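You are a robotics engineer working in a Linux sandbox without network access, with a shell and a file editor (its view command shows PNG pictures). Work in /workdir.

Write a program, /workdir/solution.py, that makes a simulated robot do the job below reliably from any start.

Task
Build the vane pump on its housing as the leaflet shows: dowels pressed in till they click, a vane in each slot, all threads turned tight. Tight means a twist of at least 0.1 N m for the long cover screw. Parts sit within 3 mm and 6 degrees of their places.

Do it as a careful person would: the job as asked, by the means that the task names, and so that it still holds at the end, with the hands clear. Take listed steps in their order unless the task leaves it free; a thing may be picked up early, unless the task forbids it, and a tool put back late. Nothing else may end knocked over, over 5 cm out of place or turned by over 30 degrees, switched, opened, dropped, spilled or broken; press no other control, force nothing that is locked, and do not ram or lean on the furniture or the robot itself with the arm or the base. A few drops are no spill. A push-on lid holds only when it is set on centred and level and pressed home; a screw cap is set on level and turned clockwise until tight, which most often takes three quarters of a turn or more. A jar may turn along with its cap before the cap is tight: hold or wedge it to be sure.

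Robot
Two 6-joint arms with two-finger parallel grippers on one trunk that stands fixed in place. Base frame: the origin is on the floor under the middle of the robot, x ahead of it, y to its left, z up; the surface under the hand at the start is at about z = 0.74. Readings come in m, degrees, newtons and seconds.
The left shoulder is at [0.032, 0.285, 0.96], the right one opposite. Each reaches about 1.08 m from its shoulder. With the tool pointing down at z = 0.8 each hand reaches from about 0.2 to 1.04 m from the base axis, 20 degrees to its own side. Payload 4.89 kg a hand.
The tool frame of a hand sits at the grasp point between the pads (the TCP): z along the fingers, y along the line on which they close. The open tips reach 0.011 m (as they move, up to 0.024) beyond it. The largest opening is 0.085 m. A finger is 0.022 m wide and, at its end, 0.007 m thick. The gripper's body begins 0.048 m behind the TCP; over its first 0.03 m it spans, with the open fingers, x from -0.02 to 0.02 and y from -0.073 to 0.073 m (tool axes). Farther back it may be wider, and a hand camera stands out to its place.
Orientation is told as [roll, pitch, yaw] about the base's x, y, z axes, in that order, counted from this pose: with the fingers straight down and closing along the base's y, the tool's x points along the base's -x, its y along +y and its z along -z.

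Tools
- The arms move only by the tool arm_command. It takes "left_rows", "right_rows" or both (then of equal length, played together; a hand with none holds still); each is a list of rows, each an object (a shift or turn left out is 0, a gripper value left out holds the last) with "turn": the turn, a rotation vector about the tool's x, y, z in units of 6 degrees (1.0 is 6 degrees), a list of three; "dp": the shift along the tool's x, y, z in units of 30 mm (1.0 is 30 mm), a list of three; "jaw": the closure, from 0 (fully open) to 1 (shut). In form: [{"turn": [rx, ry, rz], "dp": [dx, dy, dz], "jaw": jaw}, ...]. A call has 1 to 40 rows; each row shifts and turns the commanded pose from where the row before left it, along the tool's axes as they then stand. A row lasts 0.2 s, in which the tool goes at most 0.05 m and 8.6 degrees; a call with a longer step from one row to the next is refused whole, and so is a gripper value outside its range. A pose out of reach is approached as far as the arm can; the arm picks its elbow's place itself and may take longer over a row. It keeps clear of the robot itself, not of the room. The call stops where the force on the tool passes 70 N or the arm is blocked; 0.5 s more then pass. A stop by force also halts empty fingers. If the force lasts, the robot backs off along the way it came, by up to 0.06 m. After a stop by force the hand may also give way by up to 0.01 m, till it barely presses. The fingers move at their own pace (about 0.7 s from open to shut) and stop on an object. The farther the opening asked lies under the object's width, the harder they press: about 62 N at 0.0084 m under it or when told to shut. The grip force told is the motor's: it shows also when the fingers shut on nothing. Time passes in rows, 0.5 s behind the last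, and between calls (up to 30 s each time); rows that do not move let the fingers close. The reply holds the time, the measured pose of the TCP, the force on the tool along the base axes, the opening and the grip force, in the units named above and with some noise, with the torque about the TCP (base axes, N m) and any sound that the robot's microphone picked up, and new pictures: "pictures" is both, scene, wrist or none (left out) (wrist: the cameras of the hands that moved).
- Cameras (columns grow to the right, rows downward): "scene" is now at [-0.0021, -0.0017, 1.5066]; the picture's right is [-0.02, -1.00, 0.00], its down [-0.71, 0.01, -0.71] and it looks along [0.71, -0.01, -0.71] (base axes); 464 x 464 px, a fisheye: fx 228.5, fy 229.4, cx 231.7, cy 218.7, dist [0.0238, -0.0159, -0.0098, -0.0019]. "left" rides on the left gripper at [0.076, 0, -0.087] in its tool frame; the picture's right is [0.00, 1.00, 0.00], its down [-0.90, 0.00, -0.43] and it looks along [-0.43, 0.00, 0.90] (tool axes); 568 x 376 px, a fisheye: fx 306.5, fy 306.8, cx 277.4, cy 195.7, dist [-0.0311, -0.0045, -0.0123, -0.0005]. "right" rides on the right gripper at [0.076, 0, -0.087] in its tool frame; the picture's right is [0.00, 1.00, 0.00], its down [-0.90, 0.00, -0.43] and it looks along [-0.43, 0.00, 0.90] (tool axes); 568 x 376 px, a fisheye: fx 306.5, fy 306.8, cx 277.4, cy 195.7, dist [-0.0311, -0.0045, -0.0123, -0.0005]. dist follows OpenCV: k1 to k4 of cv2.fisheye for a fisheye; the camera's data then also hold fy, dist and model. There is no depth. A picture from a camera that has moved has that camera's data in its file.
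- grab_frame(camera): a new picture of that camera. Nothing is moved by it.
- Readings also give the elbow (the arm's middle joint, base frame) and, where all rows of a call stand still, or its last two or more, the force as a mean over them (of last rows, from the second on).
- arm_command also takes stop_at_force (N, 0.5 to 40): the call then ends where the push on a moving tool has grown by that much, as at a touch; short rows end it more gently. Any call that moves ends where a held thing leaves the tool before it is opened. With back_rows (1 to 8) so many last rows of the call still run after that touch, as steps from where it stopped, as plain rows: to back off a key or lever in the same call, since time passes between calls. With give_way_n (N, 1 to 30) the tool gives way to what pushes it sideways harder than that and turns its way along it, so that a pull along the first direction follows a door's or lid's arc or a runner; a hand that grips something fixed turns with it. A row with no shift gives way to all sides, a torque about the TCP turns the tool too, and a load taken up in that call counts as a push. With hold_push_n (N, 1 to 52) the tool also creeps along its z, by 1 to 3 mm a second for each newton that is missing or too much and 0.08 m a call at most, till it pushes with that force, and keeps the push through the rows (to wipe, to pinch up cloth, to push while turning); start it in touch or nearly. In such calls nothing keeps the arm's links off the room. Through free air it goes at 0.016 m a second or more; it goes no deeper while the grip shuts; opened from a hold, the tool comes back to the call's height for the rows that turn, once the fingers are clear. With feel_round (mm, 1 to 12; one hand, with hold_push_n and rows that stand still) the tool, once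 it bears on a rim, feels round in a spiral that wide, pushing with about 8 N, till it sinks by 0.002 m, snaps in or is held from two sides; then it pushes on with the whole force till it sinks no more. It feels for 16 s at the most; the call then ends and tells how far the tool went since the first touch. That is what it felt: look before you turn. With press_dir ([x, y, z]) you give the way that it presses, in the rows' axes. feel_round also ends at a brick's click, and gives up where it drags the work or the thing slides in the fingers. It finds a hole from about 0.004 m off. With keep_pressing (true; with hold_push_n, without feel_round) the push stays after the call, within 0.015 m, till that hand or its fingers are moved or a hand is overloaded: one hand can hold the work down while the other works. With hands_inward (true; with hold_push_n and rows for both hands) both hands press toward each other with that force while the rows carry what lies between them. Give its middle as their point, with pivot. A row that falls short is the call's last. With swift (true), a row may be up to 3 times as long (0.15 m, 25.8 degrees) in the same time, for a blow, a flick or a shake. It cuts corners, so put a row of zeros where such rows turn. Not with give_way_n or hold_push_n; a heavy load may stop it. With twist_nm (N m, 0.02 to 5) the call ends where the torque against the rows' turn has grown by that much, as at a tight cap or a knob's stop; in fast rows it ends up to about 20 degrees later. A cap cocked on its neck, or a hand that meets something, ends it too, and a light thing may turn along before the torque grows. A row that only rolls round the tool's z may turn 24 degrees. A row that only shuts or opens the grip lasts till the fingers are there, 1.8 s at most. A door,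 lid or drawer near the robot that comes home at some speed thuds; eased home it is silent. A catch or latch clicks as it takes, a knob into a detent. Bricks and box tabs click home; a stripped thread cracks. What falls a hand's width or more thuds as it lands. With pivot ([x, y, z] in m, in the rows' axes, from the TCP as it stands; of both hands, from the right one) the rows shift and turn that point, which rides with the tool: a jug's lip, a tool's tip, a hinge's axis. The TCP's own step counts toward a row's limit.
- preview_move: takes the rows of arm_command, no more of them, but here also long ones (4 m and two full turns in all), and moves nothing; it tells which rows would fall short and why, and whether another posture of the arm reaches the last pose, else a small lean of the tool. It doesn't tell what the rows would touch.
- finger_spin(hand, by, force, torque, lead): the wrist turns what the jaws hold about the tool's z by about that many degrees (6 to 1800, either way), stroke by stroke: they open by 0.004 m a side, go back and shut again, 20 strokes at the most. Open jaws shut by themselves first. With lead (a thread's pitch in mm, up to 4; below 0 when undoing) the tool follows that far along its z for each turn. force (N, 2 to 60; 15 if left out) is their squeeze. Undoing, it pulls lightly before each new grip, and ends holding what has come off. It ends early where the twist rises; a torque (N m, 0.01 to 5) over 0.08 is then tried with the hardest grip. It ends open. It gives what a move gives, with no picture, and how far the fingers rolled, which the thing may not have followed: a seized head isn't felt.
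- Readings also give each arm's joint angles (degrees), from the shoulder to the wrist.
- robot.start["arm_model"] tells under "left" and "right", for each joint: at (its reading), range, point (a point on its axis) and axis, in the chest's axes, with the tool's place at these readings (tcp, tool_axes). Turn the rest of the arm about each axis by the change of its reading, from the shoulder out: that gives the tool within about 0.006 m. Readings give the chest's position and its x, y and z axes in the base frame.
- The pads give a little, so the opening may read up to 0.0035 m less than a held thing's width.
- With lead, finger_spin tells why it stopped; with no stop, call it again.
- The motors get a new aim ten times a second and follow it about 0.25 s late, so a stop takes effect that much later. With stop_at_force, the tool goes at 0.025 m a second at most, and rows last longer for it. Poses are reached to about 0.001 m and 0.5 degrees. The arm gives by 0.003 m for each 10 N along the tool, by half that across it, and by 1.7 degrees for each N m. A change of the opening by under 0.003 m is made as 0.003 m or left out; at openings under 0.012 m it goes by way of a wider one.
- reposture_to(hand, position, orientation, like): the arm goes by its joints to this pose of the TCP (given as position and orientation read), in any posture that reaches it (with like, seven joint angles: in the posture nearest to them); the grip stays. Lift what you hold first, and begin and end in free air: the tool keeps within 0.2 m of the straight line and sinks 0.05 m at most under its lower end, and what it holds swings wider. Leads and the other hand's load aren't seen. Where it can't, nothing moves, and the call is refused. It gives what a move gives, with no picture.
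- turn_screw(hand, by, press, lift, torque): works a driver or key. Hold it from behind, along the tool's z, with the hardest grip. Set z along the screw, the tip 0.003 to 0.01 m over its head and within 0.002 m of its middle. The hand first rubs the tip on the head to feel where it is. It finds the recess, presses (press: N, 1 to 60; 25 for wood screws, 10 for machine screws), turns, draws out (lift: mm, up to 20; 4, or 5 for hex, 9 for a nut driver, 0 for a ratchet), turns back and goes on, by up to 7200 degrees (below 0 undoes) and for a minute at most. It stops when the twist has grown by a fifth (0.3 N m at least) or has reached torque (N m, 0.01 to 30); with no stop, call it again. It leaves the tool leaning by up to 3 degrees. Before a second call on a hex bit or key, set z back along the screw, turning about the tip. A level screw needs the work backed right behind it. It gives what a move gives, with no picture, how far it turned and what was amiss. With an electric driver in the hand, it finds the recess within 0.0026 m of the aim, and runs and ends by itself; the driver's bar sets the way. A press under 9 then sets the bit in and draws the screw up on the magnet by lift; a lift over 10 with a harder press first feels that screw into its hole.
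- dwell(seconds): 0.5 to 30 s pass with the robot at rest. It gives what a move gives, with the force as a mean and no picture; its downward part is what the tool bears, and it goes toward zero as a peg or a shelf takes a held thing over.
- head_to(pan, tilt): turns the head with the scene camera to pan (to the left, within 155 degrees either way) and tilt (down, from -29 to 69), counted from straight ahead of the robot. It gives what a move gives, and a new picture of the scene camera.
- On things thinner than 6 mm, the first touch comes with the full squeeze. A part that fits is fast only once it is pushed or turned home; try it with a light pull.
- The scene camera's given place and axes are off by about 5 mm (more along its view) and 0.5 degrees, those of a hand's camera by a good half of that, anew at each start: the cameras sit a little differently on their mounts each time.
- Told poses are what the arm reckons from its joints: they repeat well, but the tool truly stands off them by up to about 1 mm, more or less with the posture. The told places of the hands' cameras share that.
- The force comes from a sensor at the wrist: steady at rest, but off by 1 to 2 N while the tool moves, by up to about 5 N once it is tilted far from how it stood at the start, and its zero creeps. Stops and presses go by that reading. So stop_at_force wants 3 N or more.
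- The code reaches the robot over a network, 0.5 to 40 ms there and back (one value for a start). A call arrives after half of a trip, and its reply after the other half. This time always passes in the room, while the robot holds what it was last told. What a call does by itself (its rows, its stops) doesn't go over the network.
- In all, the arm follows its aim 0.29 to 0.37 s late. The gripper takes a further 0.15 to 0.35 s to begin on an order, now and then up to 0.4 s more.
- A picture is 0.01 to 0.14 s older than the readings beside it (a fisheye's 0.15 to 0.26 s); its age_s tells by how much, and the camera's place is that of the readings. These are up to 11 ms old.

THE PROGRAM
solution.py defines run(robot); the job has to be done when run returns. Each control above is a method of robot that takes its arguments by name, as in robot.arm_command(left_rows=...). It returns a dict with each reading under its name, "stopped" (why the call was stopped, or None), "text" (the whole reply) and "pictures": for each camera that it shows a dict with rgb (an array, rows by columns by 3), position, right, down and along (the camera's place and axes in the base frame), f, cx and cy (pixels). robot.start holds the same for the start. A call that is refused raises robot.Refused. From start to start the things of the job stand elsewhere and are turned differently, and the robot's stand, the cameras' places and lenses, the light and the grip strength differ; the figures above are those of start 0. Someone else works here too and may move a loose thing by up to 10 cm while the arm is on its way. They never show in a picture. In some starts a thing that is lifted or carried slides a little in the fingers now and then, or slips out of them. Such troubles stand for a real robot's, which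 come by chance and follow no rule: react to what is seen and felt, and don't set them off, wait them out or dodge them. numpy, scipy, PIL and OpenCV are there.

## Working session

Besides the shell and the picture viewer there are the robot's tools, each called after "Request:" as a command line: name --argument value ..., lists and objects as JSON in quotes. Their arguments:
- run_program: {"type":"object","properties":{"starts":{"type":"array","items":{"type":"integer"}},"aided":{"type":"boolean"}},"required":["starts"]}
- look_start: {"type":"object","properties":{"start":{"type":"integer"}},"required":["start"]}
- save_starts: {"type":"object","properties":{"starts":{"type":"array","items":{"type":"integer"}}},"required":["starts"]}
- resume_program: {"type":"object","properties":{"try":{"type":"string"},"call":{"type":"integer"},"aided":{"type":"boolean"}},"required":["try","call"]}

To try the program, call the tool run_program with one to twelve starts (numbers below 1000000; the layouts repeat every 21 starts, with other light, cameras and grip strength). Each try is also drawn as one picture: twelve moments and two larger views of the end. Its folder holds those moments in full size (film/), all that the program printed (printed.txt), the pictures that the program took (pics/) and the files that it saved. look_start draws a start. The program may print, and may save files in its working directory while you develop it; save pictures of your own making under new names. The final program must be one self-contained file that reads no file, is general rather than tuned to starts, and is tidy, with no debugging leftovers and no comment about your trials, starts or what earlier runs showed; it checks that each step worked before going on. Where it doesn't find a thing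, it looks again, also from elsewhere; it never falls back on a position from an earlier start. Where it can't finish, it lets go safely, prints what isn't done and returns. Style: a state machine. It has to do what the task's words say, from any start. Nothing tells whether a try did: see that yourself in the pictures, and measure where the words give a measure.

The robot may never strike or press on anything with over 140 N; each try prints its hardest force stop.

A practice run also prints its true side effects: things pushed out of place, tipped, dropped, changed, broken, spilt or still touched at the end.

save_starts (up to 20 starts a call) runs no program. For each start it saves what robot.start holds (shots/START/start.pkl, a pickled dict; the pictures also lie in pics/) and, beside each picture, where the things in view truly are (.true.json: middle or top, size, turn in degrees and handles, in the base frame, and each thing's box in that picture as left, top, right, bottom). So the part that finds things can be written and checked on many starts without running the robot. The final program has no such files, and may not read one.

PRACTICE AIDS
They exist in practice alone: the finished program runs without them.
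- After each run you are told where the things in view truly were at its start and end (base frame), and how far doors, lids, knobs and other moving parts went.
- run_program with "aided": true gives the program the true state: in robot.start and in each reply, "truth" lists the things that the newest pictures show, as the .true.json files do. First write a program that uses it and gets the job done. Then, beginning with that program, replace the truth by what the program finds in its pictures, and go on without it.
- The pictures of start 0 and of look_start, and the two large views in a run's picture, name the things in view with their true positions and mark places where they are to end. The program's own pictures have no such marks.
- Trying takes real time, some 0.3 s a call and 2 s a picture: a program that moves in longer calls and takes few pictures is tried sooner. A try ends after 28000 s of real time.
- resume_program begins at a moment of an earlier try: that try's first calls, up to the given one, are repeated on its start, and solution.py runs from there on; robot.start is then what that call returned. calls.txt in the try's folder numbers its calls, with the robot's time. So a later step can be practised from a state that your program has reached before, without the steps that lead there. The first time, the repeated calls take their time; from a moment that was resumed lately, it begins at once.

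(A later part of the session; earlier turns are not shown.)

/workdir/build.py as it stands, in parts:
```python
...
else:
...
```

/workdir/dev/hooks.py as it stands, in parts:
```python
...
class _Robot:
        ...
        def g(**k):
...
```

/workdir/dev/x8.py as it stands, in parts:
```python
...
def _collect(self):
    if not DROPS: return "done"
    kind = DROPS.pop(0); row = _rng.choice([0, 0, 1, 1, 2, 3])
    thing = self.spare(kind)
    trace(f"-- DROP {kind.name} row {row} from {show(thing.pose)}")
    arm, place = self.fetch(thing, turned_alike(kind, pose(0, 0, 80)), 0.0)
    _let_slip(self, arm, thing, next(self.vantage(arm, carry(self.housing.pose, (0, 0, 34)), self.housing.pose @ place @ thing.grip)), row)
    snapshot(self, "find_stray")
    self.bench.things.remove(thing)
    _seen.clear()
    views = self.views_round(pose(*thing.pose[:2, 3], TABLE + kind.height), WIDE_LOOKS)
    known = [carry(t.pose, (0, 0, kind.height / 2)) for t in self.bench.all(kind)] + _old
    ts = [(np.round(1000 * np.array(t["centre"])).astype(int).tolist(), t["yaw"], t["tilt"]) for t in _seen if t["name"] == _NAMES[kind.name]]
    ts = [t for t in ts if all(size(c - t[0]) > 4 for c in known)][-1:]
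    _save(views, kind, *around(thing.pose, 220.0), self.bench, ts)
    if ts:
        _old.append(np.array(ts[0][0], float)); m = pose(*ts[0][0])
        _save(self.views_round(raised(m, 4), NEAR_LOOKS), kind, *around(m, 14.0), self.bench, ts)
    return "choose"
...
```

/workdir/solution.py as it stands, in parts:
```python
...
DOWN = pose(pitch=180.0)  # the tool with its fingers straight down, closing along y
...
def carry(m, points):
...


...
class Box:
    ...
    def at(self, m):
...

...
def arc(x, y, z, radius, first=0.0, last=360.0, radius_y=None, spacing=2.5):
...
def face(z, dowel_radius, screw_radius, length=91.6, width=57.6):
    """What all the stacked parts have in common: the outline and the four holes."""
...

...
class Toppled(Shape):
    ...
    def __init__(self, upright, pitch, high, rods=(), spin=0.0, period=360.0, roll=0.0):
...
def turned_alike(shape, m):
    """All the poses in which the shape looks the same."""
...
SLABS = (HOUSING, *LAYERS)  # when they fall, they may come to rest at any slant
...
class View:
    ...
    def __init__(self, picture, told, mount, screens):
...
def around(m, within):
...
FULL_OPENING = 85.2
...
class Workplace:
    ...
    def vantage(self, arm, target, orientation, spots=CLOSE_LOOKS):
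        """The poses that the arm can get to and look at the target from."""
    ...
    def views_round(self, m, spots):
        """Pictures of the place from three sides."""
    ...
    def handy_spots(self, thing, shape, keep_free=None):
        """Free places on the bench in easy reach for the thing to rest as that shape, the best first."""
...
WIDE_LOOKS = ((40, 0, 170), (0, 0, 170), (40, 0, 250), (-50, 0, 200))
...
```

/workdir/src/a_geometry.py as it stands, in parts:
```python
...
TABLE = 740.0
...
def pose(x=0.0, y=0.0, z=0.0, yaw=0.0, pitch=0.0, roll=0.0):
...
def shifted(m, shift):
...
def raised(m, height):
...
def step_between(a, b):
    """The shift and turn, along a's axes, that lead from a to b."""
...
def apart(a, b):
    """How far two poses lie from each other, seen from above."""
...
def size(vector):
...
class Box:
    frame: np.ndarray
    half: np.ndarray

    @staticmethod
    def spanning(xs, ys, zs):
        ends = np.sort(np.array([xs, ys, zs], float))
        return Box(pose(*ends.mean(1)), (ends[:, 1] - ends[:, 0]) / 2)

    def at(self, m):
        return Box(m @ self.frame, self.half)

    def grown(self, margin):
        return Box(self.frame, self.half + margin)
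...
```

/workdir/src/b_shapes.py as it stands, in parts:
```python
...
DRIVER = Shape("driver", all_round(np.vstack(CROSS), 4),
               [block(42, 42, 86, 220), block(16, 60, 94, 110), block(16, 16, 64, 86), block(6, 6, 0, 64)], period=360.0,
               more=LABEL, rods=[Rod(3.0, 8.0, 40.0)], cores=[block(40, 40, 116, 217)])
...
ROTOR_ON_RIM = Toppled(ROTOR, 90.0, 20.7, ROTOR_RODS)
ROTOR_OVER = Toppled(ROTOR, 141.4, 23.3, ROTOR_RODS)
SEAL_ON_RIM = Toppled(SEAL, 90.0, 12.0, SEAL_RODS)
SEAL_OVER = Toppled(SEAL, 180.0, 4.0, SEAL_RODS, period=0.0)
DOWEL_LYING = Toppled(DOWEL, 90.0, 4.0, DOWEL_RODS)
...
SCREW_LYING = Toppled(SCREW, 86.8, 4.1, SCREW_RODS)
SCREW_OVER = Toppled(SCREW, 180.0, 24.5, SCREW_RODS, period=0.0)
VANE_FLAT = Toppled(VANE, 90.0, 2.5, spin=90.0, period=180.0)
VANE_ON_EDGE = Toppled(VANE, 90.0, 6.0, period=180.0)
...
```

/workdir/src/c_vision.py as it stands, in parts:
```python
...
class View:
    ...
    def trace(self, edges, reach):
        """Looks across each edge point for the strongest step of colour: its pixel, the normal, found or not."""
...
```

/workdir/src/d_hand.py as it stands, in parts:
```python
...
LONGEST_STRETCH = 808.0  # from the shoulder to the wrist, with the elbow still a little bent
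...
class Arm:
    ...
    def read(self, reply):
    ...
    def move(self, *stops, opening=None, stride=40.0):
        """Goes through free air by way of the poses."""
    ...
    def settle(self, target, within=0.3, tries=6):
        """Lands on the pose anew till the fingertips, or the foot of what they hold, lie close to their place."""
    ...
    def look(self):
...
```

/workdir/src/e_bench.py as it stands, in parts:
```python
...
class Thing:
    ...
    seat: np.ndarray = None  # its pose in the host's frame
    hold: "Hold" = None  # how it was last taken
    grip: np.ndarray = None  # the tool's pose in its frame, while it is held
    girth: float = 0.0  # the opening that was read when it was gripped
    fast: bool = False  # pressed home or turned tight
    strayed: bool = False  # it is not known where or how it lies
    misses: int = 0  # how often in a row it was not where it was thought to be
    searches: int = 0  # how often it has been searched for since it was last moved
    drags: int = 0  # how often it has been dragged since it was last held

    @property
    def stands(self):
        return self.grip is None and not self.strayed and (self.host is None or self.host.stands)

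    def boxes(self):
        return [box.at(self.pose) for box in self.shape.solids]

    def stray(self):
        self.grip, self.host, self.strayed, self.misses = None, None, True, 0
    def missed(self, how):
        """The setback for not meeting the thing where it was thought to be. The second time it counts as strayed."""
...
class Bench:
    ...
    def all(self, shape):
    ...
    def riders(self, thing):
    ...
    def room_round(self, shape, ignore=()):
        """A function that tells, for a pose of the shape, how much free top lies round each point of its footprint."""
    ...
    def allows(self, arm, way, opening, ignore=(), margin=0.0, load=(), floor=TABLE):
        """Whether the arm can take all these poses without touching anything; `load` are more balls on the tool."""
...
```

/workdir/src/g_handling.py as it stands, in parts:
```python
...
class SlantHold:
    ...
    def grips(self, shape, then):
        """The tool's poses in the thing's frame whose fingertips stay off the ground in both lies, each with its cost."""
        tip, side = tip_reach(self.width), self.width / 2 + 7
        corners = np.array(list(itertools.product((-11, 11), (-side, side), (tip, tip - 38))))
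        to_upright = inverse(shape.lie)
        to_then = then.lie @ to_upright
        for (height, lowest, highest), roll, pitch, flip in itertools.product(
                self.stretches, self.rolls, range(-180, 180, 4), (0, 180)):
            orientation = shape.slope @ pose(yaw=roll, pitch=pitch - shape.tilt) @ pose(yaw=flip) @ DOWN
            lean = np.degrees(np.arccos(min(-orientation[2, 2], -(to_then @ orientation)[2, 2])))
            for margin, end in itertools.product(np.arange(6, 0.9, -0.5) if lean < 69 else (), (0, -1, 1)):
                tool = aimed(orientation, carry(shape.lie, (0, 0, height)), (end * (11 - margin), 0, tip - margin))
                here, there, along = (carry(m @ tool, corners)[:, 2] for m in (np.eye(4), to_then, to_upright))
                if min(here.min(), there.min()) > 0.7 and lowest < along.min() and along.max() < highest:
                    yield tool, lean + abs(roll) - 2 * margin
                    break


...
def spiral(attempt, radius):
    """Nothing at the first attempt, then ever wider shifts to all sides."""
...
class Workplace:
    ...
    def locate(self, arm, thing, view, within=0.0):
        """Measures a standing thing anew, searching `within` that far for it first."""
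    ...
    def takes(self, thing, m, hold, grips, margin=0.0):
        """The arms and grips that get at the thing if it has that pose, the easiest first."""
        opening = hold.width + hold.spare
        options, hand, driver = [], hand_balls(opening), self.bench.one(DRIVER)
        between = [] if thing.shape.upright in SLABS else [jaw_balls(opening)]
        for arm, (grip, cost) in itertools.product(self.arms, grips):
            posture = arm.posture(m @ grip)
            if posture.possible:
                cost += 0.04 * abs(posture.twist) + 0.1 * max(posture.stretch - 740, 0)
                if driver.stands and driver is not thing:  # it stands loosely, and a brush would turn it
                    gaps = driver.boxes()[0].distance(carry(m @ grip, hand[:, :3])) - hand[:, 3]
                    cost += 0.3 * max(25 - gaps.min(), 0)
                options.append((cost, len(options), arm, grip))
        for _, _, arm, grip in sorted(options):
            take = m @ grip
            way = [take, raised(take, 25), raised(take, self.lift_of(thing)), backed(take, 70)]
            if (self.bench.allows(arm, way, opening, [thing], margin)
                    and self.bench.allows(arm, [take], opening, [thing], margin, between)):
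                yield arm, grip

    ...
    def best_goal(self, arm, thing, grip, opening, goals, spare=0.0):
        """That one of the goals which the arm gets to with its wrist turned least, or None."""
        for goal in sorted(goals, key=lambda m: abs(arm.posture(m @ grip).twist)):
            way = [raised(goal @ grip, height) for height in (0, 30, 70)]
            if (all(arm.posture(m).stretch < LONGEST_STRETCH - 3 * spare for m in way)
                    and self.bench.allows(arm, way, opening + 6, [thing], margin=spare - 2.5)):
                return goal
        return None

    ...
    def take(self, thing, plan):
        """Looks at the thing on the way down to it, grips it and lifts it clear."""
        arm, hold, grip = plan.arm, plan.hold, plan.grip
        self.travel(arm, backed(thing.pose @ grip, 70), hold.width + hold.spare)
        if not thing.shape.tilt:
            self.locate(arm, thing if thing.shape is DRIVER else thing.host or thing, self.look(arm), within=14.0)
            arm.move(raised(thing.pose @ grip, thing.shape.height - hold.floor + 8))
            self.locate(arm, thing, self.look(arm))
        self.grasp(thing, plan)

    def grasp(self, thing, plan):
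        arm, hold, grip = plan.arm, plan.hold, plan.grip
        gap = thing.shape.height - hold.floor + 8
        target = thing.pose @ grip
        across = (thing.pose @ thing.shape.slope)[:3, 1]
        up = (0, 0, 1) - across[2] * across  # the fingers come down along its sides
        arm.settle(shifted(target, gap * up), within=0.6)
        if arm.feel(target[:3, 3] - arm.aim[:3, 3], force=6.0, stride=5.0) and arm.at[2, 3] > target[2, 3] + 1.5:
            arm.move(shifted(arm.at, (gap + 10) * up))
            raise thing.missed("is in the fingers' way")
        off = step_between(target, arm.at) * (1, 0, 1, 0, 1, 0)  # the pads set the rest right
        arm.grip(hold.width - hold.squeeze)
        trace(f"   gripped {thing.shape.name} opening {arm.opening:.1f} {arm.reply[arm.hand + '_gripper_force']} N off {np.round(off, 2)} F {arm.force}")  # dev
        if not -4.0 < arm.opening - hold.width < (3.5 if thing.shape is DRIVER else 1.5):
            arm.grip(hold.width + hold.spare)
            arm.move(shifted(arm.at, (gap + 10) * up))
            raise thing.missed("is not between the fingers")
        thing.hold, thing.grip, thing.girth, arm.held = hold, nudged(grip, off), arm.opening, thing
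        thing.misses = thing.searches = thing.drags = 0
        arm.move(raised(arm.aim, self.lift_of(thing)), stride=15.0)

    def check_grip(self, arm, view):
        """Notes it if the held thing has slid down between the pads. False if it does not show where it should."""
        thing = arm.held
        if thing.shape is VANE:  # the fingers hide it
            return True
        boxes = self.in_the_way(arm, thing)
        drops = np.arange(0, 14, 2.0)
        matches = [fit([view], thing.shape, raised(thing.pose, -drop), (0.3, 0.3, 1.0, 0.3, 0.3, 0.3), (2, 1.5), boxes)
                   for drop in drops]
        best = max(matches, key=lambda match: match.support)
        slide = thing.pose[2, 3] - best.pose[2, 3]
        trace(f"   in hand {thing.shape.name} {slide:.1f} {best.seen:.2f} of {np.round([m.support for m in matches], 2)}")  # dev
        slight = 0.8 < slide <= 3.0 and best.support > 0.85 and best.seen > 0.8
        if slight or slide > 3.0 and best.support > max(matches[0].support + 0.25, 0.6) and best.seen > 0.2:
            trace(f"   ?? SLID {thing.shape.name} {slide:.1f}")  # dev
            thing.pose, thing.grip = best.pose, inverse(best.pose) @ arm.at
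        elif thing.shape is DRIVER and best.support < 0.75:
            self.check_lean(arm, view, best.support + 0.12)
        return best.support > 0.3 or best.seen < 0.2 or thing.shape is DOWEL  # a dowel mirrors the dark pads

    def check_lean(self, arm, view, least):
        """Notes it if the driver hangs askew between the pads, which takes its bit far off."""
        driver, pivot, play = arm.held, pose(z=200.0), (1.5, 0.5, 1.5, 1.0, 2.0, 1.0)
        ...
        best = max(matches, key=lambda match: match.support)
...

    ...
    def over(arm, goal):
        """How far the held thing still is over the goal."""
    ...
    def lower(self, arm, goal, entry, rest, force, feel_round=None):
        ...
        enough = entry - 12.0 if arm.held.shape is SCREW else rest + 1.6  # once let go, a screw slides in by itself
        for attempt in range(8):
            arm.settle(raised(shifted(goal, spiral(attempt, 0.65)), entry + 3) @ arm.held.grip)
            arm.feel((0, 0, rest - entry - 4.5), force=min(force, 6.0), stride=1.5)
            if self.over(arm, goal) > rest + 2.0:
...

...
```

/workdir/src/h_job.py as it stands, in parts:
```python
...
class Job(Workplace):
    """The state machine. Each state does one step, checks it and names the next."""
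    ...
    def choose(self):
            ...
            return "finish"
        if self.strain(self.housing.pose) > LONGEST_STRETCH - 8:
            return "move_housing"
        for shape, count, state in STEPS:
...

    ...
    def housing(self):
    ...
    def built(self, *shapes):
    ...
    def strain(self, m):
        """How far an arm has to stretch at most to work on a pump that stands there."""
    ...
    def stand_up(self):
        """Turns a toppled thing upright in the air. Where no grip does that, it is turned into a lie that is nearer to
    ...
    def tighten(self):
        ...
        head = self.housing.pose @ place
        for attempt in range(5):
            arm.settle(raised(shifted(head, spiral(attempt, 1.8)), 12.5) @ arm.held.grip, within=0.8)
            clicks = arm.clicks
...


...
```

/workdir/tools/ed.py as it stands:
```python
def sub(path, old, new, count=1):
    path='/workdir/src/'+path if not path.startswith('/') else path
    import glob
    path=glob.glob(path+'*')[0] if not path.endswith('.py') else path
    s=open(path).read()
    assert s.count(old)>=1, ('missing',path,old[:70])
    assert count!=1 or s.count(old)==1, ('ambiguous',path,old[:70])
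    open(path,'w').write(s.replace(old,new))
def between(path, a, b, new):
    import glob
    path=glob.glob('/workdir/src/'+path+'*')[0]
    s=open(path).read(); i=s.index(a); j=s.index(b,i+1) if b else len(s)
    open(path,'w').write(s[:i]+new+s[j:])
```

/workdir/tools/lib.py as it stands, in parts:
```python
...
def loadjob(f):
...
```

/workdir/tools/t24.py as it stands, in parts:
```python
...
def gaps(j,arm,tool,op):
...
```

```bash
cd /workdir && python - <<'E'
exec(open('tools/ed.py').read())
sub('g','''        elif thing.shape is DRIVER and best.support < 0.75:
            self.check_lean(arm, view, best.support + 0.12)
''','')
between('g','    def check_lean(self','    @staticmethod\n    def over(','')
sub('g','''            self.locate(arm, thing, self.look(arm))
        self.grasp(thing, plan)
''','''            self.locate(arm, thing, self.look(arm))
        if thing.shape is DRIVER and apart(thing.pose, thing.host.pose) > 3.0:  # its top is off, so it leans in its stand
            x, y, _ = np.degrees(step_between(thing.pose, thing.host.pose)[:3] / 160)
            thing.pose = thing.pose @ pose(z=207.0) @ pose(pitch=-x, roll=y) @ pose(z=-207.0)
            trace(f"   ?? LEANS {x:.1f} {y:.1f}")  # dev
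        self.grasp(thing, plan)
''')
sub('g','''        for attempt in range(8):
            arm.settle(raised(shifted(goal, spiral(attempt, 0.65)), entry + 3) @ arm.held.grip)
''','''        step = 2.5 if arm.held.shape is DRIVER else 0.65  # a slight lean takes the driver's bit far off
        for attempt in range(8):
            arm.settle(raised(shifted(goal, spiral(attempt, step)), entry + 3) @ arm.held.grip)
''')
sub('g','''self.bench.allows(arm, way, opening + 6, [thing], margin=spare - 2.5)):''','''self.bench.allows(arm, way, opening + 6, [thing, *self.bench.riders(thing)], spare - 2.5)):''')
sub('h','''        if self.strain(self.housing.pose) > LONGEST_STRETCH - 8:
''','''        if self.strain(self.housing.pose) > LONGEST_STRETCH - (1 if self.built() else 9):  # it creeps as parts go in
''')
E
grep -h -A1 "== tighten" runs/0[3-5]*/log.txt >/dev/null; python - <<'E'
import glob,re
import numpy as np
for f in sorted(glob.glob('/workdir/runs/0[3-6]*/log.txt')):
    t=open(f).read()
    s=re.findall(r"driver's stand \(([\d.]+) ([-\d.]+)",t); d=re.findall(r"locate driver \(([\d.]+) ([-\d.]+)",t)
    if len(s)>1 and len(d)>1: print(f.split('/')[3], np.round(np.array(d[1],float)-np.array(s[1],float),1), end=' | ')
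E
sed -n 1,131p src/a_geometry.py | grep -n "def \|\"\"\"" | head -50
```

```text
031_start0 [ 0.2 -1.9] | 031_start6 [-1.2 -1.2] | 033_start10 [ 0.9 -1.9] | 033_start11 [ 1.4 -2.4] | 033_start12 [-0.3 -1.3] | 033_start13 [-0.1 -1.5] | 033_start14 [-0.3 -1.9] | 033_start15 [ 2.6 -4.8] | 033_start16 [ 1.1 -1.4] | 033_start3 [ 0.9 -2.1] | 041_start13 [-0.3 -2.7] | 041_start16 [-0.5 -1.6] | 043_start22 [-0.2 -2.3] | 043_start26 [ 0.3 -2.3] | 043_start30 [ 1.2 -2.2] | 043_start33 [ 0.2 -1. ] | 043_start37 [-0.6 -2.7] | 043_start40 [ 0.3 -2.7] | 044_start30 [ 1.2 -2.6] | 045_start23 [-0.6 -1.8] | 045_start24 [ 0.3 -1.7] | 045_start27 [ 0.8 -2.5] | 045_start29 [ 3.6 -0.8] | 045_start34 [ 0.8 -2.2] | 045_start39 [ 0.  -0.8] | 047_start10 [-1.  -0.5] | 047_start14 [ 0. -2.] | 047_start4 [-2.9 -1. ] | 047_start7 [ 1.  -1.2] | 049_start25 [ 1.2 -2.2] | 049_start31 [ 1.5 -3.8] | 049_start32 [ 0.5 -2.1] | 049_start35 [ 0.3 -2.9] | 049_start36 [ 0.1 -2.1] | 049_start38 [-0.8 -2.4] | 051_start20 [ 1.3 -1.5] | 051_start41 [ 0.4 -2.6] | 053_start42 [-0.9 -1.7] | 053_start43 [-0.4 -2.1] | 053_start44 [-0.1 -1.7] | 053_start45 [ 0.1 -2. ] | 053_start46 [ 0.8 -2.1] | 053_start48 [ 1.6 -1.1] | 053_start49 [ 0.4 -2.8] | 055_start3 [ 0.9 -2.3] | 055_start5 [ 0.6 -2.1] | 055_start6 [ 0.2 -2.2] | 056_start15 [4.9 2.5] | 1:"""Builds the vane pump: finds the parts with the hand cameras, stacks them on the housing, tightens the screws.
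5:"""
22:    """A step did not work out; the job looks at the bench again and goes on from what it finds."""
27:def pose(x=0.0, y=0.0, z=0.0, yaw=0.0, pitch=0.0, roll=0.0):
37:def inverse(m):
44:def carry(m, points):
48:def shifted(m, shift):
54:def raised(m, height):
58:def nudged(m, step):
59:    """The pose after a shift and a turn (six numbers) along its own axes."""
66:def step_between(a, b):
67:    """The shift and turn, along a's axes, that lead from a to b."""
72:def wrapped(angle, period=360.0):
76:def yaw_of(m):
80:def lean_of(m):
84:def apart(a, b):
85:    """How far two poses lie from each other, seen from above."""
89:def size(vector):
99:    def spanning(xs, ys, zs):
103:    def at(self, m):
106:    def grown(self, margin):
109:    def hides(self, eye, points, margin=0.0):
110:        """Which of the points the box hides from the eye."""
120:    def distance(self, points):
121:        """From the box's surface; below zero inside it."""
125:    def lattice(self, spacing):
130:def block(length, width, bottom, top, x=0.0, y=0.0):
```

```bash
cd /workdir && python - <<'E'
exec(open('tools/ed.py').read())
between('g','        if thing.shape is DRIVER and apart(thing.pose, thing.host.pose)','        self.grasp(thing, plan)\n\n    def grasp','')
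sub('h','''        for attempt in range(5):
            arm.settle(raised(shifted(head, spiral(attempt, 1.8)), 12.5)''','''        for attempt in range(10):
            arm.settle(raised(shifted(head, spiral(attempt, 2.0)), 12.5)''')
E
sed -n '/def take(self/,/def grasp/p' src/g_handling.py; ./build.py dev runs/056_start15/snap_0590_tighten.pkl -q
```

```text
    def take(self, thing, plan):
        """Looks at the thing on the way down to it, grips it and lifts it clear."""
        arm, hold, grip = plan.arm, plan.hold, plan.grip
        self.travel(arm, backed(thing.pose @ grip, 70), hold.width + hold.spare)
        if not thing.shape.tilt:
            self.locate(arm, thing if thing.shape is DRIVER else thing.host or thing, self.look(arm), within=14.0)
            arm.move(raised(thing.pose @ grip, thing.shape.height - hold.floor + 8))
            self.locate(arm, thing, self.look(arm))
        self.grasp(thing, plan)

    def grasp(self, thing, plan):
resume: try 056_start15 call 590
```

Request:
resume_program --try "056_start15" --call 590

```text
start 15: the program ran to its end; ended at 1166 s after 42 calls; force stops 0; side effects: none; picture: runs/065_start15/film.png
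truly, at the start (base frame, m): vane pump housing middle [0.921, -0.104, 0.757], turned 18.0 degrees; lip seal middle [0.732, -0.165, 0.744], turned 106.0 degrees; bronze port plate middle [0.773, 0.049, 0.744], turned 25.0 degrees; cam ring middle [0.764, 0.21, 0.75], turned -27.0 degrees; slotted rotor middle [0.926, 0.03, 0.765], turned 84.0 degrees; carbon vane middle [0.84, -0.18, 0.754], turned 0.0 degrees; carbon vane middle [0.84, -0.22, 0.754], turned 0.0 degrees; carbon vane middle [0.84, -0.26, 0.754], turned 0.0 degrees; carbon vane middle [0.88, -0.18, 0.754], turned 0.0 degrees; carbon vane middle [0.88, -0.22, 0.754], turned 0.0 degrees; carbon vane middle [0.88, -0.26, 0.754], turned 0.0 degrees; vane pump cover middle [0.991, -0.338, 0.752], turned -66.0 degrees; stepped dowel middle [0.87, 0.258, 0.776], turned -90.0 degrees; stepped dowel middle [0.87, 0.224, 0.776], turned -90.0 degrees; long cover screw middle [0.87, -0.33, 0.768], turned -90.0 degrees; long cover screw middle [0.87, -0.37, 0.768], turned -90.0 degrees
truly, at the end (base frame, m): vane pump housing middle [0.672, -0.05, 0.757], turned 89.0 degrees; lip seal middle [0.673, -0.05, 0.77], turned 107.0 degrees; bronze port plate middle [0.673, -0.05, 0.778], turned 89.0 degrees; cam ring middle [0.673, -0.05, 0.792], turned -91.0 degrees; carbon vane middle [0.659, -0.057, 0.792], turned 30.0 degrees; carbon vane middle [0.66, -0.042, 0.792], turned -30.0 degrees; carbon vane middle [0.672, -0.064, 0.792], turned 89.0 degrees; carbon vane middle [0.672, -0.035, 0.792], turned -90.0 degrees; carbon vane middle [0.685, -0.057, 0.792], turned 150.0 degrees; carbon vane middle [0.686, -0.041, 0.792], turned 30.0 degrees; vane pump cover middle [0.672, -0.049, 0.814], turned 89.0 degrees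; stepped dowel middle [0.656, -0.083, 0.787], turned -105.0 degrees; stepped dowel middle [0.689, -0.016, 0.787], turned -106.0 degrees; long cover screw middle [0.669, -0.013, 0.792], turned -80.0 degrees; long cover screw middle [0.676, -0.087, 0.792], turned -34.0 degrees; electric cross screwdriver middle [0.847, -0.47, 0.899], turned 0.0 degrees
The pump is built.
```

```bash
cd /workdir && cut -c1-160 runs/065_start15/log.txt | grep -v "in hand\|settle"; cd tools; (OMP_NUM_THREADS=1 timeout 500 python t42.py 2>&1 | tail -22 | cut -c1-260); cat t57.py | head -50
```

```text
 590 #-1  == tighten  t=0 cpu=1
 590 #-1     plan right take (849.7 -469.3 948.6 y0.0 l0.0) put (668.8 -13.0 1030.6 y29.5 l0.0)
 592 #0      locate driver (854.5 -466.2 746.0 y-14.1 l0.0) moved [  4.84   3.08 -14.13] sup 0.79 seen 0.71
 594 #1      locate driver (854.4 -467.2 746.0 y-13.5 l0.0) moved [ 0.14 -0.94  0.65] sup 0.68 seen 0.71
 598 #1      gripped driver opening 43.2 54.5 N off [ 0.18  0.   -0.09  0.    0.    0.  ] F [ 0.7 -0.4  1.4]
 601 #2      pump [ 0.18  0.67 -0.13] sup 0.86 seen 0.84
 605 #16        [turn_screw] the twist has grown heard: click | turned: 0.0
 606 #23     over [ 1.59  0.57 -2.62  0.81 -1.39  1.22] F [ 0.4  0.6 -5.3] open 42.4
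 607 #23  == tighten  t=1091 cpu=2
 609 #24     pump [ 0.3  -0.38  0.02] sup 0.88 seen 0.84
 613 #38        [turn_screw] the twist has grown heard: click | turned: 0.0
 614 #45     over [ 0.85  0.29 -2.29 -0.1  -0.4   0.99] F [ 0.1  0.4 -5.3] open 42.0
 615 #45  == finish  t=1127 cpu=2
 617 #53     locate driver's stand (849.5 -470.2 740.0 y-0.1 l0.0) moved [-0.15 -0.88 -0.14] sup 0.76 seen 0.43
 621 #53     over [ 0.68  0.18 54.6  -0.2  -0.1  -0.16] F [ 0.3  0.5 -1.9] open 42.0
 622 #60     over [ 0.68  0.18 54.6  -0.2  -0.1  -0.16] F [ 0.3  0.5 -1.9] open 42.0
 624 #60     over [ 0.68  0.58 39.6  -0.2  -0.1  -0.16] F [ 0.3  0.2 -2.5] open 42.0
 629 #60     over [ 1.81  1.41  0.23  0.2  -0.9   0.34] F [ 4.  -0.4  1.7] open 42.0
 629 #60     over [ 1.81  1.41  0.23  0.2  -0.9   0.34] F [ 4.  -0.4  1.7] open 42.0
 632 #60  == done  t=1166 cpu=2
7 047_start7 [('screw', 25, 40, True, '(919.6 -369.3 810.6 y-47.8 l0.0)')]
4 047_start4 [('screw', 50, 24, True, '(869.8 -179.3 810.6 y10.0 l0.0)'), ('screw', 27, 28, True, '(869.8 -219.3 810.6 y-50.0 l0.0)')]
17 047_start17 [('screw', 48, 27, True, '(870.9 -230.1 810.6 y8.0 l0.0)'), ('screw', 27, 32, True, '(869.5 -270.1 810.6 y-52.0 l0.0)')]
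14 047_start14 [('screw', 25, 40, True, '(870.2 -369.1 810.6 y-50.0 l0.0)')]
10 047_start10 [('cam ring', None), ('screw', 26, 40, True, '(920.9 -370.7 810.6 y-50.0 l0.0)')]
1 047_start1 [('screw', 25, 36, True, '(869.9 -320.5 810.6 y-50.0 l0.0)')]
18 045_start39 [('screw', 28, 32, True, '(868.3 -269.9 810.6 y-52.0 l0.0)')]
13 045_start34 [('screw', 48, 27, True, '(870.9 -230.9 810.6 y8.0 l0.0)'), ('screw', 27, 32, True, '(869.5 -270.9 810.6 y-52.0 l0.0)')]
8 045_start29 [('screw', 26, 41, True, '(871.3 -370.3 810.6 y-50.0 l0.0)')]
6 045_start27 [('screw', 26, 35, True, '(919.9 -319.0 810.6 y-50.0 l0.0)')]
3 045_start24 [('screw', 25, 31, True, '(871.3 -269.5 810.6 y-47.9 l0.0)')]
2 045_start23 [('screw', 49, 25, True, '(869.3 -180.2 810.6 y10.0 l0.0)'), ('screw', 26, 29, True, '(869.3 -220.2 810.6 y-50.0 l0.0)')]
19 043_start40 [('screw', 25, 46, True, '(869.1 -419.7 810.6 y-50.0 l0.0)')]
16 043_start37 [('screw', 26, 40, True, '(871.0 -367.7 810.6 y-50.0 l0.0)')]
12 043_start33 [('lip seal', None), ('screw', 28, 32, True, '(919.0 -269.9 810.6 y-52.1 l0.0)')]
9 043_start30 [('screw', 27, 41, True, '(918.0 -369.4 810.6 y-52.1 l0.0)')]
5 043_start26 [('lip seal', None), ('screw', 23, 40, True, '(919.9 -370.4 810.6 y-47.8 l0.0)')]
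0 041_start0 [('screw', 26, 32, True, '(870.2 -269.7 810.6 y-50.0 l0.0)')]
11 040_start11 [('screw', 27, 41, True, '(867.3 -369.5 810.6 y-52.1 l0.0)')]
import lib
from lib import *
import os,re
rng=np.random.default_rng(1)
runs=[d for d in sorted(glob.glob('/workdir/runs/039_start*'))+sorted(glob.glob('/workdir/runs/04[0-7]_start*'))]
done=set(); tot={}
for d in runs[::-1]:
    lay=int(re.search(r'start(\d+)',d)[1])%21
    fs=sorted(glob.glob(d+'/snap_*_set_seal.pkl'))
    if lay in done or not fs: continue
    try: j=loadjob(fs[0])
    except Exception as e: continue
    done.add(lay); out=[]
    for th in j.bench.things:
        if th.shape in (SEAL,PLATE,RING,ROTOR,COVER):
            p0=th.pose.copy(); room=j.bench.room_round(th.shape,[th]); n=0
            for k in range(40):
                a=rng.uniform(0,6.283); m=shifted(p0,rng.uniform(50,100)*np.array([np.cos(a),np.sin(a),0]))
                if room(m).min()<6: continue
                th.pose=m; h=HOLDS[th.shape]; n+=1
                goals=[raised(j.housing.pose@g,80) for g in turned_alike(th.shape,pose(0,0,30))]
                how='plan'; p=j.plan(th,goals,h,h.grips(h.steepest))
                if p is None:
                    how='near'; p=j.plan(th,j.handy_spots(th,th.shape),h,h.grips())
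                if p is not None and j.bench.route(p.arm,backed(m@p.grip,70),h.width+h.spare) is None: how='NOROUTE'
                if p is None:
                    how='drag'
                    try: j.hook(j.handiest(m),th)
                    except Setback: how='FAIL'
                tot[how]=tot.get(how,0)+1
                if how not in('plan','near'): out.append((th.shape.name,how,int(m[0,3]),int(m[1,3])))
                if n==5: break
            th.pose=p0
    print(lay,out,tot,flush=True)
```

```bash
cd /workdir && cat > tools/t62.py <<'E'
import lib,sys
from lib import *
import os,re
old=sys.argv[1]=='old'
if old:
    hb=lib.hand_balls
    lib.hand_balls=lambda o: np.array([b for b in hb(o) if b[0]!=-49])
class Got(Exception): pass
def take(self,thing,plan): raise Got(plan)
Job.take=take; Job.set_vane=None
Job.make_room=lambda s,t: False
rng=np.random.default_rng(3)
for name in 'ROTOR_TIPPED ROTOR_ON_RIM ROTOR_OVER SEAL_ON_RIM SEAL_OVER DOWEL_LYING SCREW_LYING SCREW_OVER VANE_FLAT VANE_ON_EDGE'.split():
    sh=getattr(lib,name); out=''; t0=time.time()
    for k in range(8):
        j=loadjob('/workdir/runs/049_start38/snap_0121_set_dowel.pkl' if k%2 else '/workdir/runs/053_start42/'+sorted(os.path.basename(f) for f in glob.glob('/workdir/runs/053_start42/snap_*_set_dowel.pkl'))[0])
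        th=j.bench.all(sh.upright)[0]; th.host=None; th.shape=sh
        room=j.bench.room_round(sh,[th])
        while True:
            m=pose(rng.uniform(680,950),rng.uniform(-250,300),TABLE,rng.uniform(0,360))
            if room(m).min()>15: break
        th.pose=m
        try: r=j.stand_up(); out+='v'
        except Got as g: out+='.' if isinstance(g.args[0].hold,SlantHold) else 'o'
        except Setback: out+='X'
    print(name,out,'%.0fs'%(time.time()-t0),flush=True)
E
cd tools; export OMP_NUM_THREADS=1; (timeout 550 python t62.py old > /tmp/o.txt 2>&1 &) ; timeout 550 python t62.py new > /tmp/n.txt 2>&1; sleep 5; paste /tmp/o.txt /tmp/n.txt | cut -c1-200
```

```text
lib:1279: RuntimeWarning: invalid value encountered in arccos	lib:1279: RuntimeWarning: invalid value encountered in arccos
ROTOR_TIPPED ........ 9s	ROTOR_TIPPED ........ 8s
ROTOR_ON_RIM ........ 10s	ROTOR_ON_RIM ........ 10s
ROTOR_OVER ........ 13s	ROTOR_OVER ........ 14s
SEAL_ON_RIM .X...X.. 8s	SEAL_ON_RIM .X...X.. 9s
SEAL_OVER ........ 7s	SEAL_OVER ........ 8s
DOWEL_LYING ........ 10s	DOWEL_LYING ........ 10s
SCREW_LYING ........ 4s	SCREW_LYING ........ 4s
SCREW_OVER ........ 4s	SCREW_OVER ........ 4s
VANE_FLAT ........ 4s	VANE_FLAT ........ 4s
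VANE_ON_EDGE ........ 5s	VANE_ON_EDGE ........ 5s
```

```bash
cd /workdir && python - <<'E'
exec(open('tools/ed.py').read())
sub('g','''lean = np.degrees(np.arccos(min(-orientation[2, 2], -(to_then @ orientation)[2, 2])))''','''lean = np.degrees(np.arccos(np.clip(-max(orientation[2, 2], (to_then @ orientation)[2, 2]), -1, 1)))''')
E
cd tools; sed -e "s/for name in '.*'.split()/for name in ['SEAL_ON_RIM']/; s/range(8)/range(24)/; s/except Setback: out+='X'/except Setback: out+='X'; print(k,show(m),round(room(m).min()),[(t.shape.name,round(apart(t.pose,m))) for t in j.bench.things if apart(t.pose,m)<110 and t.host is None])/" t62.py > t63.py; OMP_NUM_THREADS=1 timeout 550 python t63.py new 2>&1 | tail -12 | cut -c1-250; grep -n "SEAL_ON_RIM\|SEAL_OVER" ../src/b_shapes.py ../src/f_finding.py | cut -c1-200
```

```text
SEAL_ON_RIM ........................ 16s
../src/b_shapes.py:191:SEAL_ON_RIM = Toppled(SEAL, 90.0, 12.0, SEAL_RODS)
../src/b_shapes.py:192:SEAL_OVER = Toppled(SEAL, 180.0, 4.0, SEAL_RODS, period=0.0)
../src/b_shapes.py:199:TOPPLED = (ROTOR_TIPPED, ROTOR_ON_RIM, ROTOR_OVER, SEAL_ON_RIM, SEAL_OVER, DOWEL_LYING, SCREW_LYING, SCREW_OVER,
```

```bash
cd /workdir/tools; sed -e "s/for name in '.*'.split()/for name in 'ROTOR_TIPPED ROTOR_ON_RIM ROTOR_OVER SEAL_ON_RIM'.split()/; s/except Setback: out+='X'/except Setback as e: out+='X'; print(k,e,show(m),round(room(m).min()),[(t.shape.name,round(apart(t.pose,m))) for t in j.bench.things if apart(t.pose,m)<110 and t.host is None])/" t62.py > t63.py; OMP_NUM_THREADS=1 timeout 550 python t63.py new 2>&1 | tail -12 | cut -c1-250
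```

```text
ROTOR_TIPPED ........ 9s
ROTOR_ON_RIM ........ 10s
ROTOR_OVER ........ 13s
1 no grip gets at the toppled lip seal (925.4 -238.2 740.0 y-121.2 l0.0) 29 [('toppled lip seal', 0), ('screw rack', 55)]
5 no grip gets at the toppled lip seal (948.3 -244.2 740.0 y-111.3 l0.0) 49 [('toppled lip seal', 0), ('screw rack', 77)]
SEAL_ON_RIM .X...X.. 8s
```

```bash
cd /workdir && python - <<'E'
exec(open('tools/ed.py').read())
sub('e','''    drags: int = 0  # how often it has been dragged since it was last held
''','''    drags: int = 0  # how often it has been dragged since it was last held
    balked: tuple = ()  # the tool's poses that have failed to take it since then
''')
sub('g','''                    cost += 0.3 * max(25 - gaps.min(), 0)
''','''                    cost += 0.3 * max(25 - gaps.min(), 0)
                cost += 30 * sum(size(step_between(tool, m @ grip)[3:]) < 25 for tool in thing.balked)
''')
sub('g','''            arm.move(shifted(arm.at, (gap + 10) * up))
            raise thing.missed("is in the fingers' way")
''','''            thing.balked += (target,)
            arm.move(shifted(arm.at, (gap + 10) * up))
            raise thing.missed("is in the fingers' way")
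''')
sub('g','''        thing.misses = thing.searches = thing.drags = 0
''','''        thing.misses, thing.searches, thing.drags, thing.balked = 0, 0, 0, ()
''')
sub('e',"the tool's poses that have failed to take it since then","the tool's poses in which the hand was held up over it since then")
E
./build.py final; awk 'length>124 {print FILENAME": "FNR": "length": "$0}' src/*.py | grep -v "# dev$" | cut -c1-200
```

```text
src/b_shapes.py: 82: 125:                 edges.append(arc(0, 0, height, self.radius, toward - half, toward + half, spacing=max(1.2, self.radius / 7)))
src/b_shapes.py: 125: 128:         super().__init__(f"toppled {upright.name}", face, [box.at(lie) for box in upright.solids], period, [], self.rods, cores)
src/g_handling.py: 180: 129:             tool = next((tool for orientation in orientations for tool in self.vantage(arm, m[:3, 3], orientation, spots)), None)
src/g_handling.py: 373: 127:         goals = turned_alike(thing.shape, thing.host.pose @ thing.seat) if thing.host else self.handy_spots(thing, thing.shape)
src/h_job.py: 133: 128:         for m in itertools.islice(self.vantage(arm, carry(self.housing.pose, (0, 0, shape.face[0, 2])), orientation, spots), 2):
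src/h_job.py: 155: 128:                 arm.move(pose(x + dx, (y + dy) * arm.side, TABLE + 305 - 1.4 * pitch, pitch=pitch) @ DOWN, opening=FULL_OPENING)
src/h_job.py: 235: 130:         return sorted((thing for thing in self.bench.things if thing.strayed), key=lambda thing: thing.shape.upright not in SLABS)
src/h_job.py: 250: 128:             views, area = self.views_round(pose(*thing.pose[:2, 3], TABLE + kind.height), WIDE_LOOKS), around(thing.pose, 220.0)
```

```bash
cd /workdir && python - <<'E'
exec(open('tools/ed.py').read())
sub('b','''                edges.append(arc(0, 0, height, self.radius, toward - half, toward + half, spacing=max(1.2, self.radius / 7)))
''','''                spacing = max(1.2, self.radius / 7)
                edges.append(arc(0, 0, height, self.radius, toward - half, toward + half, spacing=spacing))
''')
sub('b','''        super().__init__(f"toppled {upright.name}", face, [box.at(lie) for box in upright.solids], period, [], self.rods, cores)
''','''        solids = [box.at(lie) for box in upright.solids]
        super().__init__(f"toppled {upright.name}", face, solids, period, [], self.rods, cores)
''')
sub('g','''            tool = next((tool for orientation in orientations for tool in self.vantage(arm, m[:3, 3], orientation, spots)), None)
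''','''            tools = (tool for orientation in orientations for tool in self.vantage(arm, m[:3, 3], orientation, spots))
            tool = next(tools, None)
''')
sub('g','''        goals = turned_alike(thing.shape, thing.host.pose @ thing.seat) if thing.host else self.handy_spots(thing, thing.shape)
''','''        if thing.host:
            goals = turned_alike(thing.shape, thing.host.pose @ thing.seat)
        else:
            goals = self.handy_spots(thing, thing.shape)
''')
sub('h','''        for m in itertools.islice(self.vantage(arm, carry(self.housing.pose, (0, 0, shape.face[0, 2])), orientation, spots), 2):
''','''        top = carry(self.housing.pose, (0, 0, shape.face[0, 2]))
        for m in itertools.islice(self.vantage(arm, top, orientation, spots), 2):
''')
sub('h','''                arm.move(pose(x + dx, (y + dy) * arm.side, TABLE + 305 - 1.4 * pitch, pitch=pitch) @ DOWN, opening=FULL_OPENING)
''','''                tool = pose(x + dx, (y + dy) * arm.side, TABLE + 305 - 1.4 * pitch, pitch=pitch) @ DOWN
                arm.move(tool, opening=FULL_OPENING)
''')
sub('h','''        return sorted((thing for thing in self.bench.things if thing.strayed), key=lambda thing: thing.shape.upright not in SLABS)
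''','''        things = [thing for thing in self.bench.things if thing.strayed]
        return sorted(things, key=lambda thing: thing.shape.upright not in SLABS)
''')
sub('h','''            views, area = self.views_round(pose(*thing.pose[:2, 3], TABLE + kind.height), WIDE_LOOKS), around(thing.pose, 220.0)
''','''            views = self.views_round(pose(*thing.pose[:2, 3], TABLE + kind.height), WIDE_LOOKS)
            area = around(thing.pose, 220.0)
''')
E
./build.py final && python -m pyflakes solution.py 2>&1 | head; ./build.py dev -q; cat tools/st.sh tools/sd.sh
```

```text
python3.13: No module named pyflakes
#!/bin/bash
# st.sh RUN : short status of every start of a run
for d in /workdir/runs/$1_start*; do echo "--- $(basename $d): $(grep '==' $d/log.txt | tail -1 | cut -c1-50) | $(tail -1 $d/printed.txt | cut -c1-150)"; grep -E '!!|\?\?|Error|\[arm_command\] [^N]' $d/log.txt | cut -c1-${W:-170} | head -${N:-8}; done
#!/bin/bash
for d in /workdir/runs/$1_start*; do echo "--- $(basename $d): $(grep '==' $d/log.txt | tail -1 | cut -c1-50) | $(tail -1 $d/printed.txt | cut -c1-150)"; grep -E 'SLID|DROP|FOUND|!!|Error|\[arm_command\] [^N]' $d/log.txt | grep -v 'has left the fingers' | sed -E 's/ #-?[0-9]+ +/ /; s/toppled //; s/host None //' | cut -c1-${W:-130} | head -${N:-22}; done
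```

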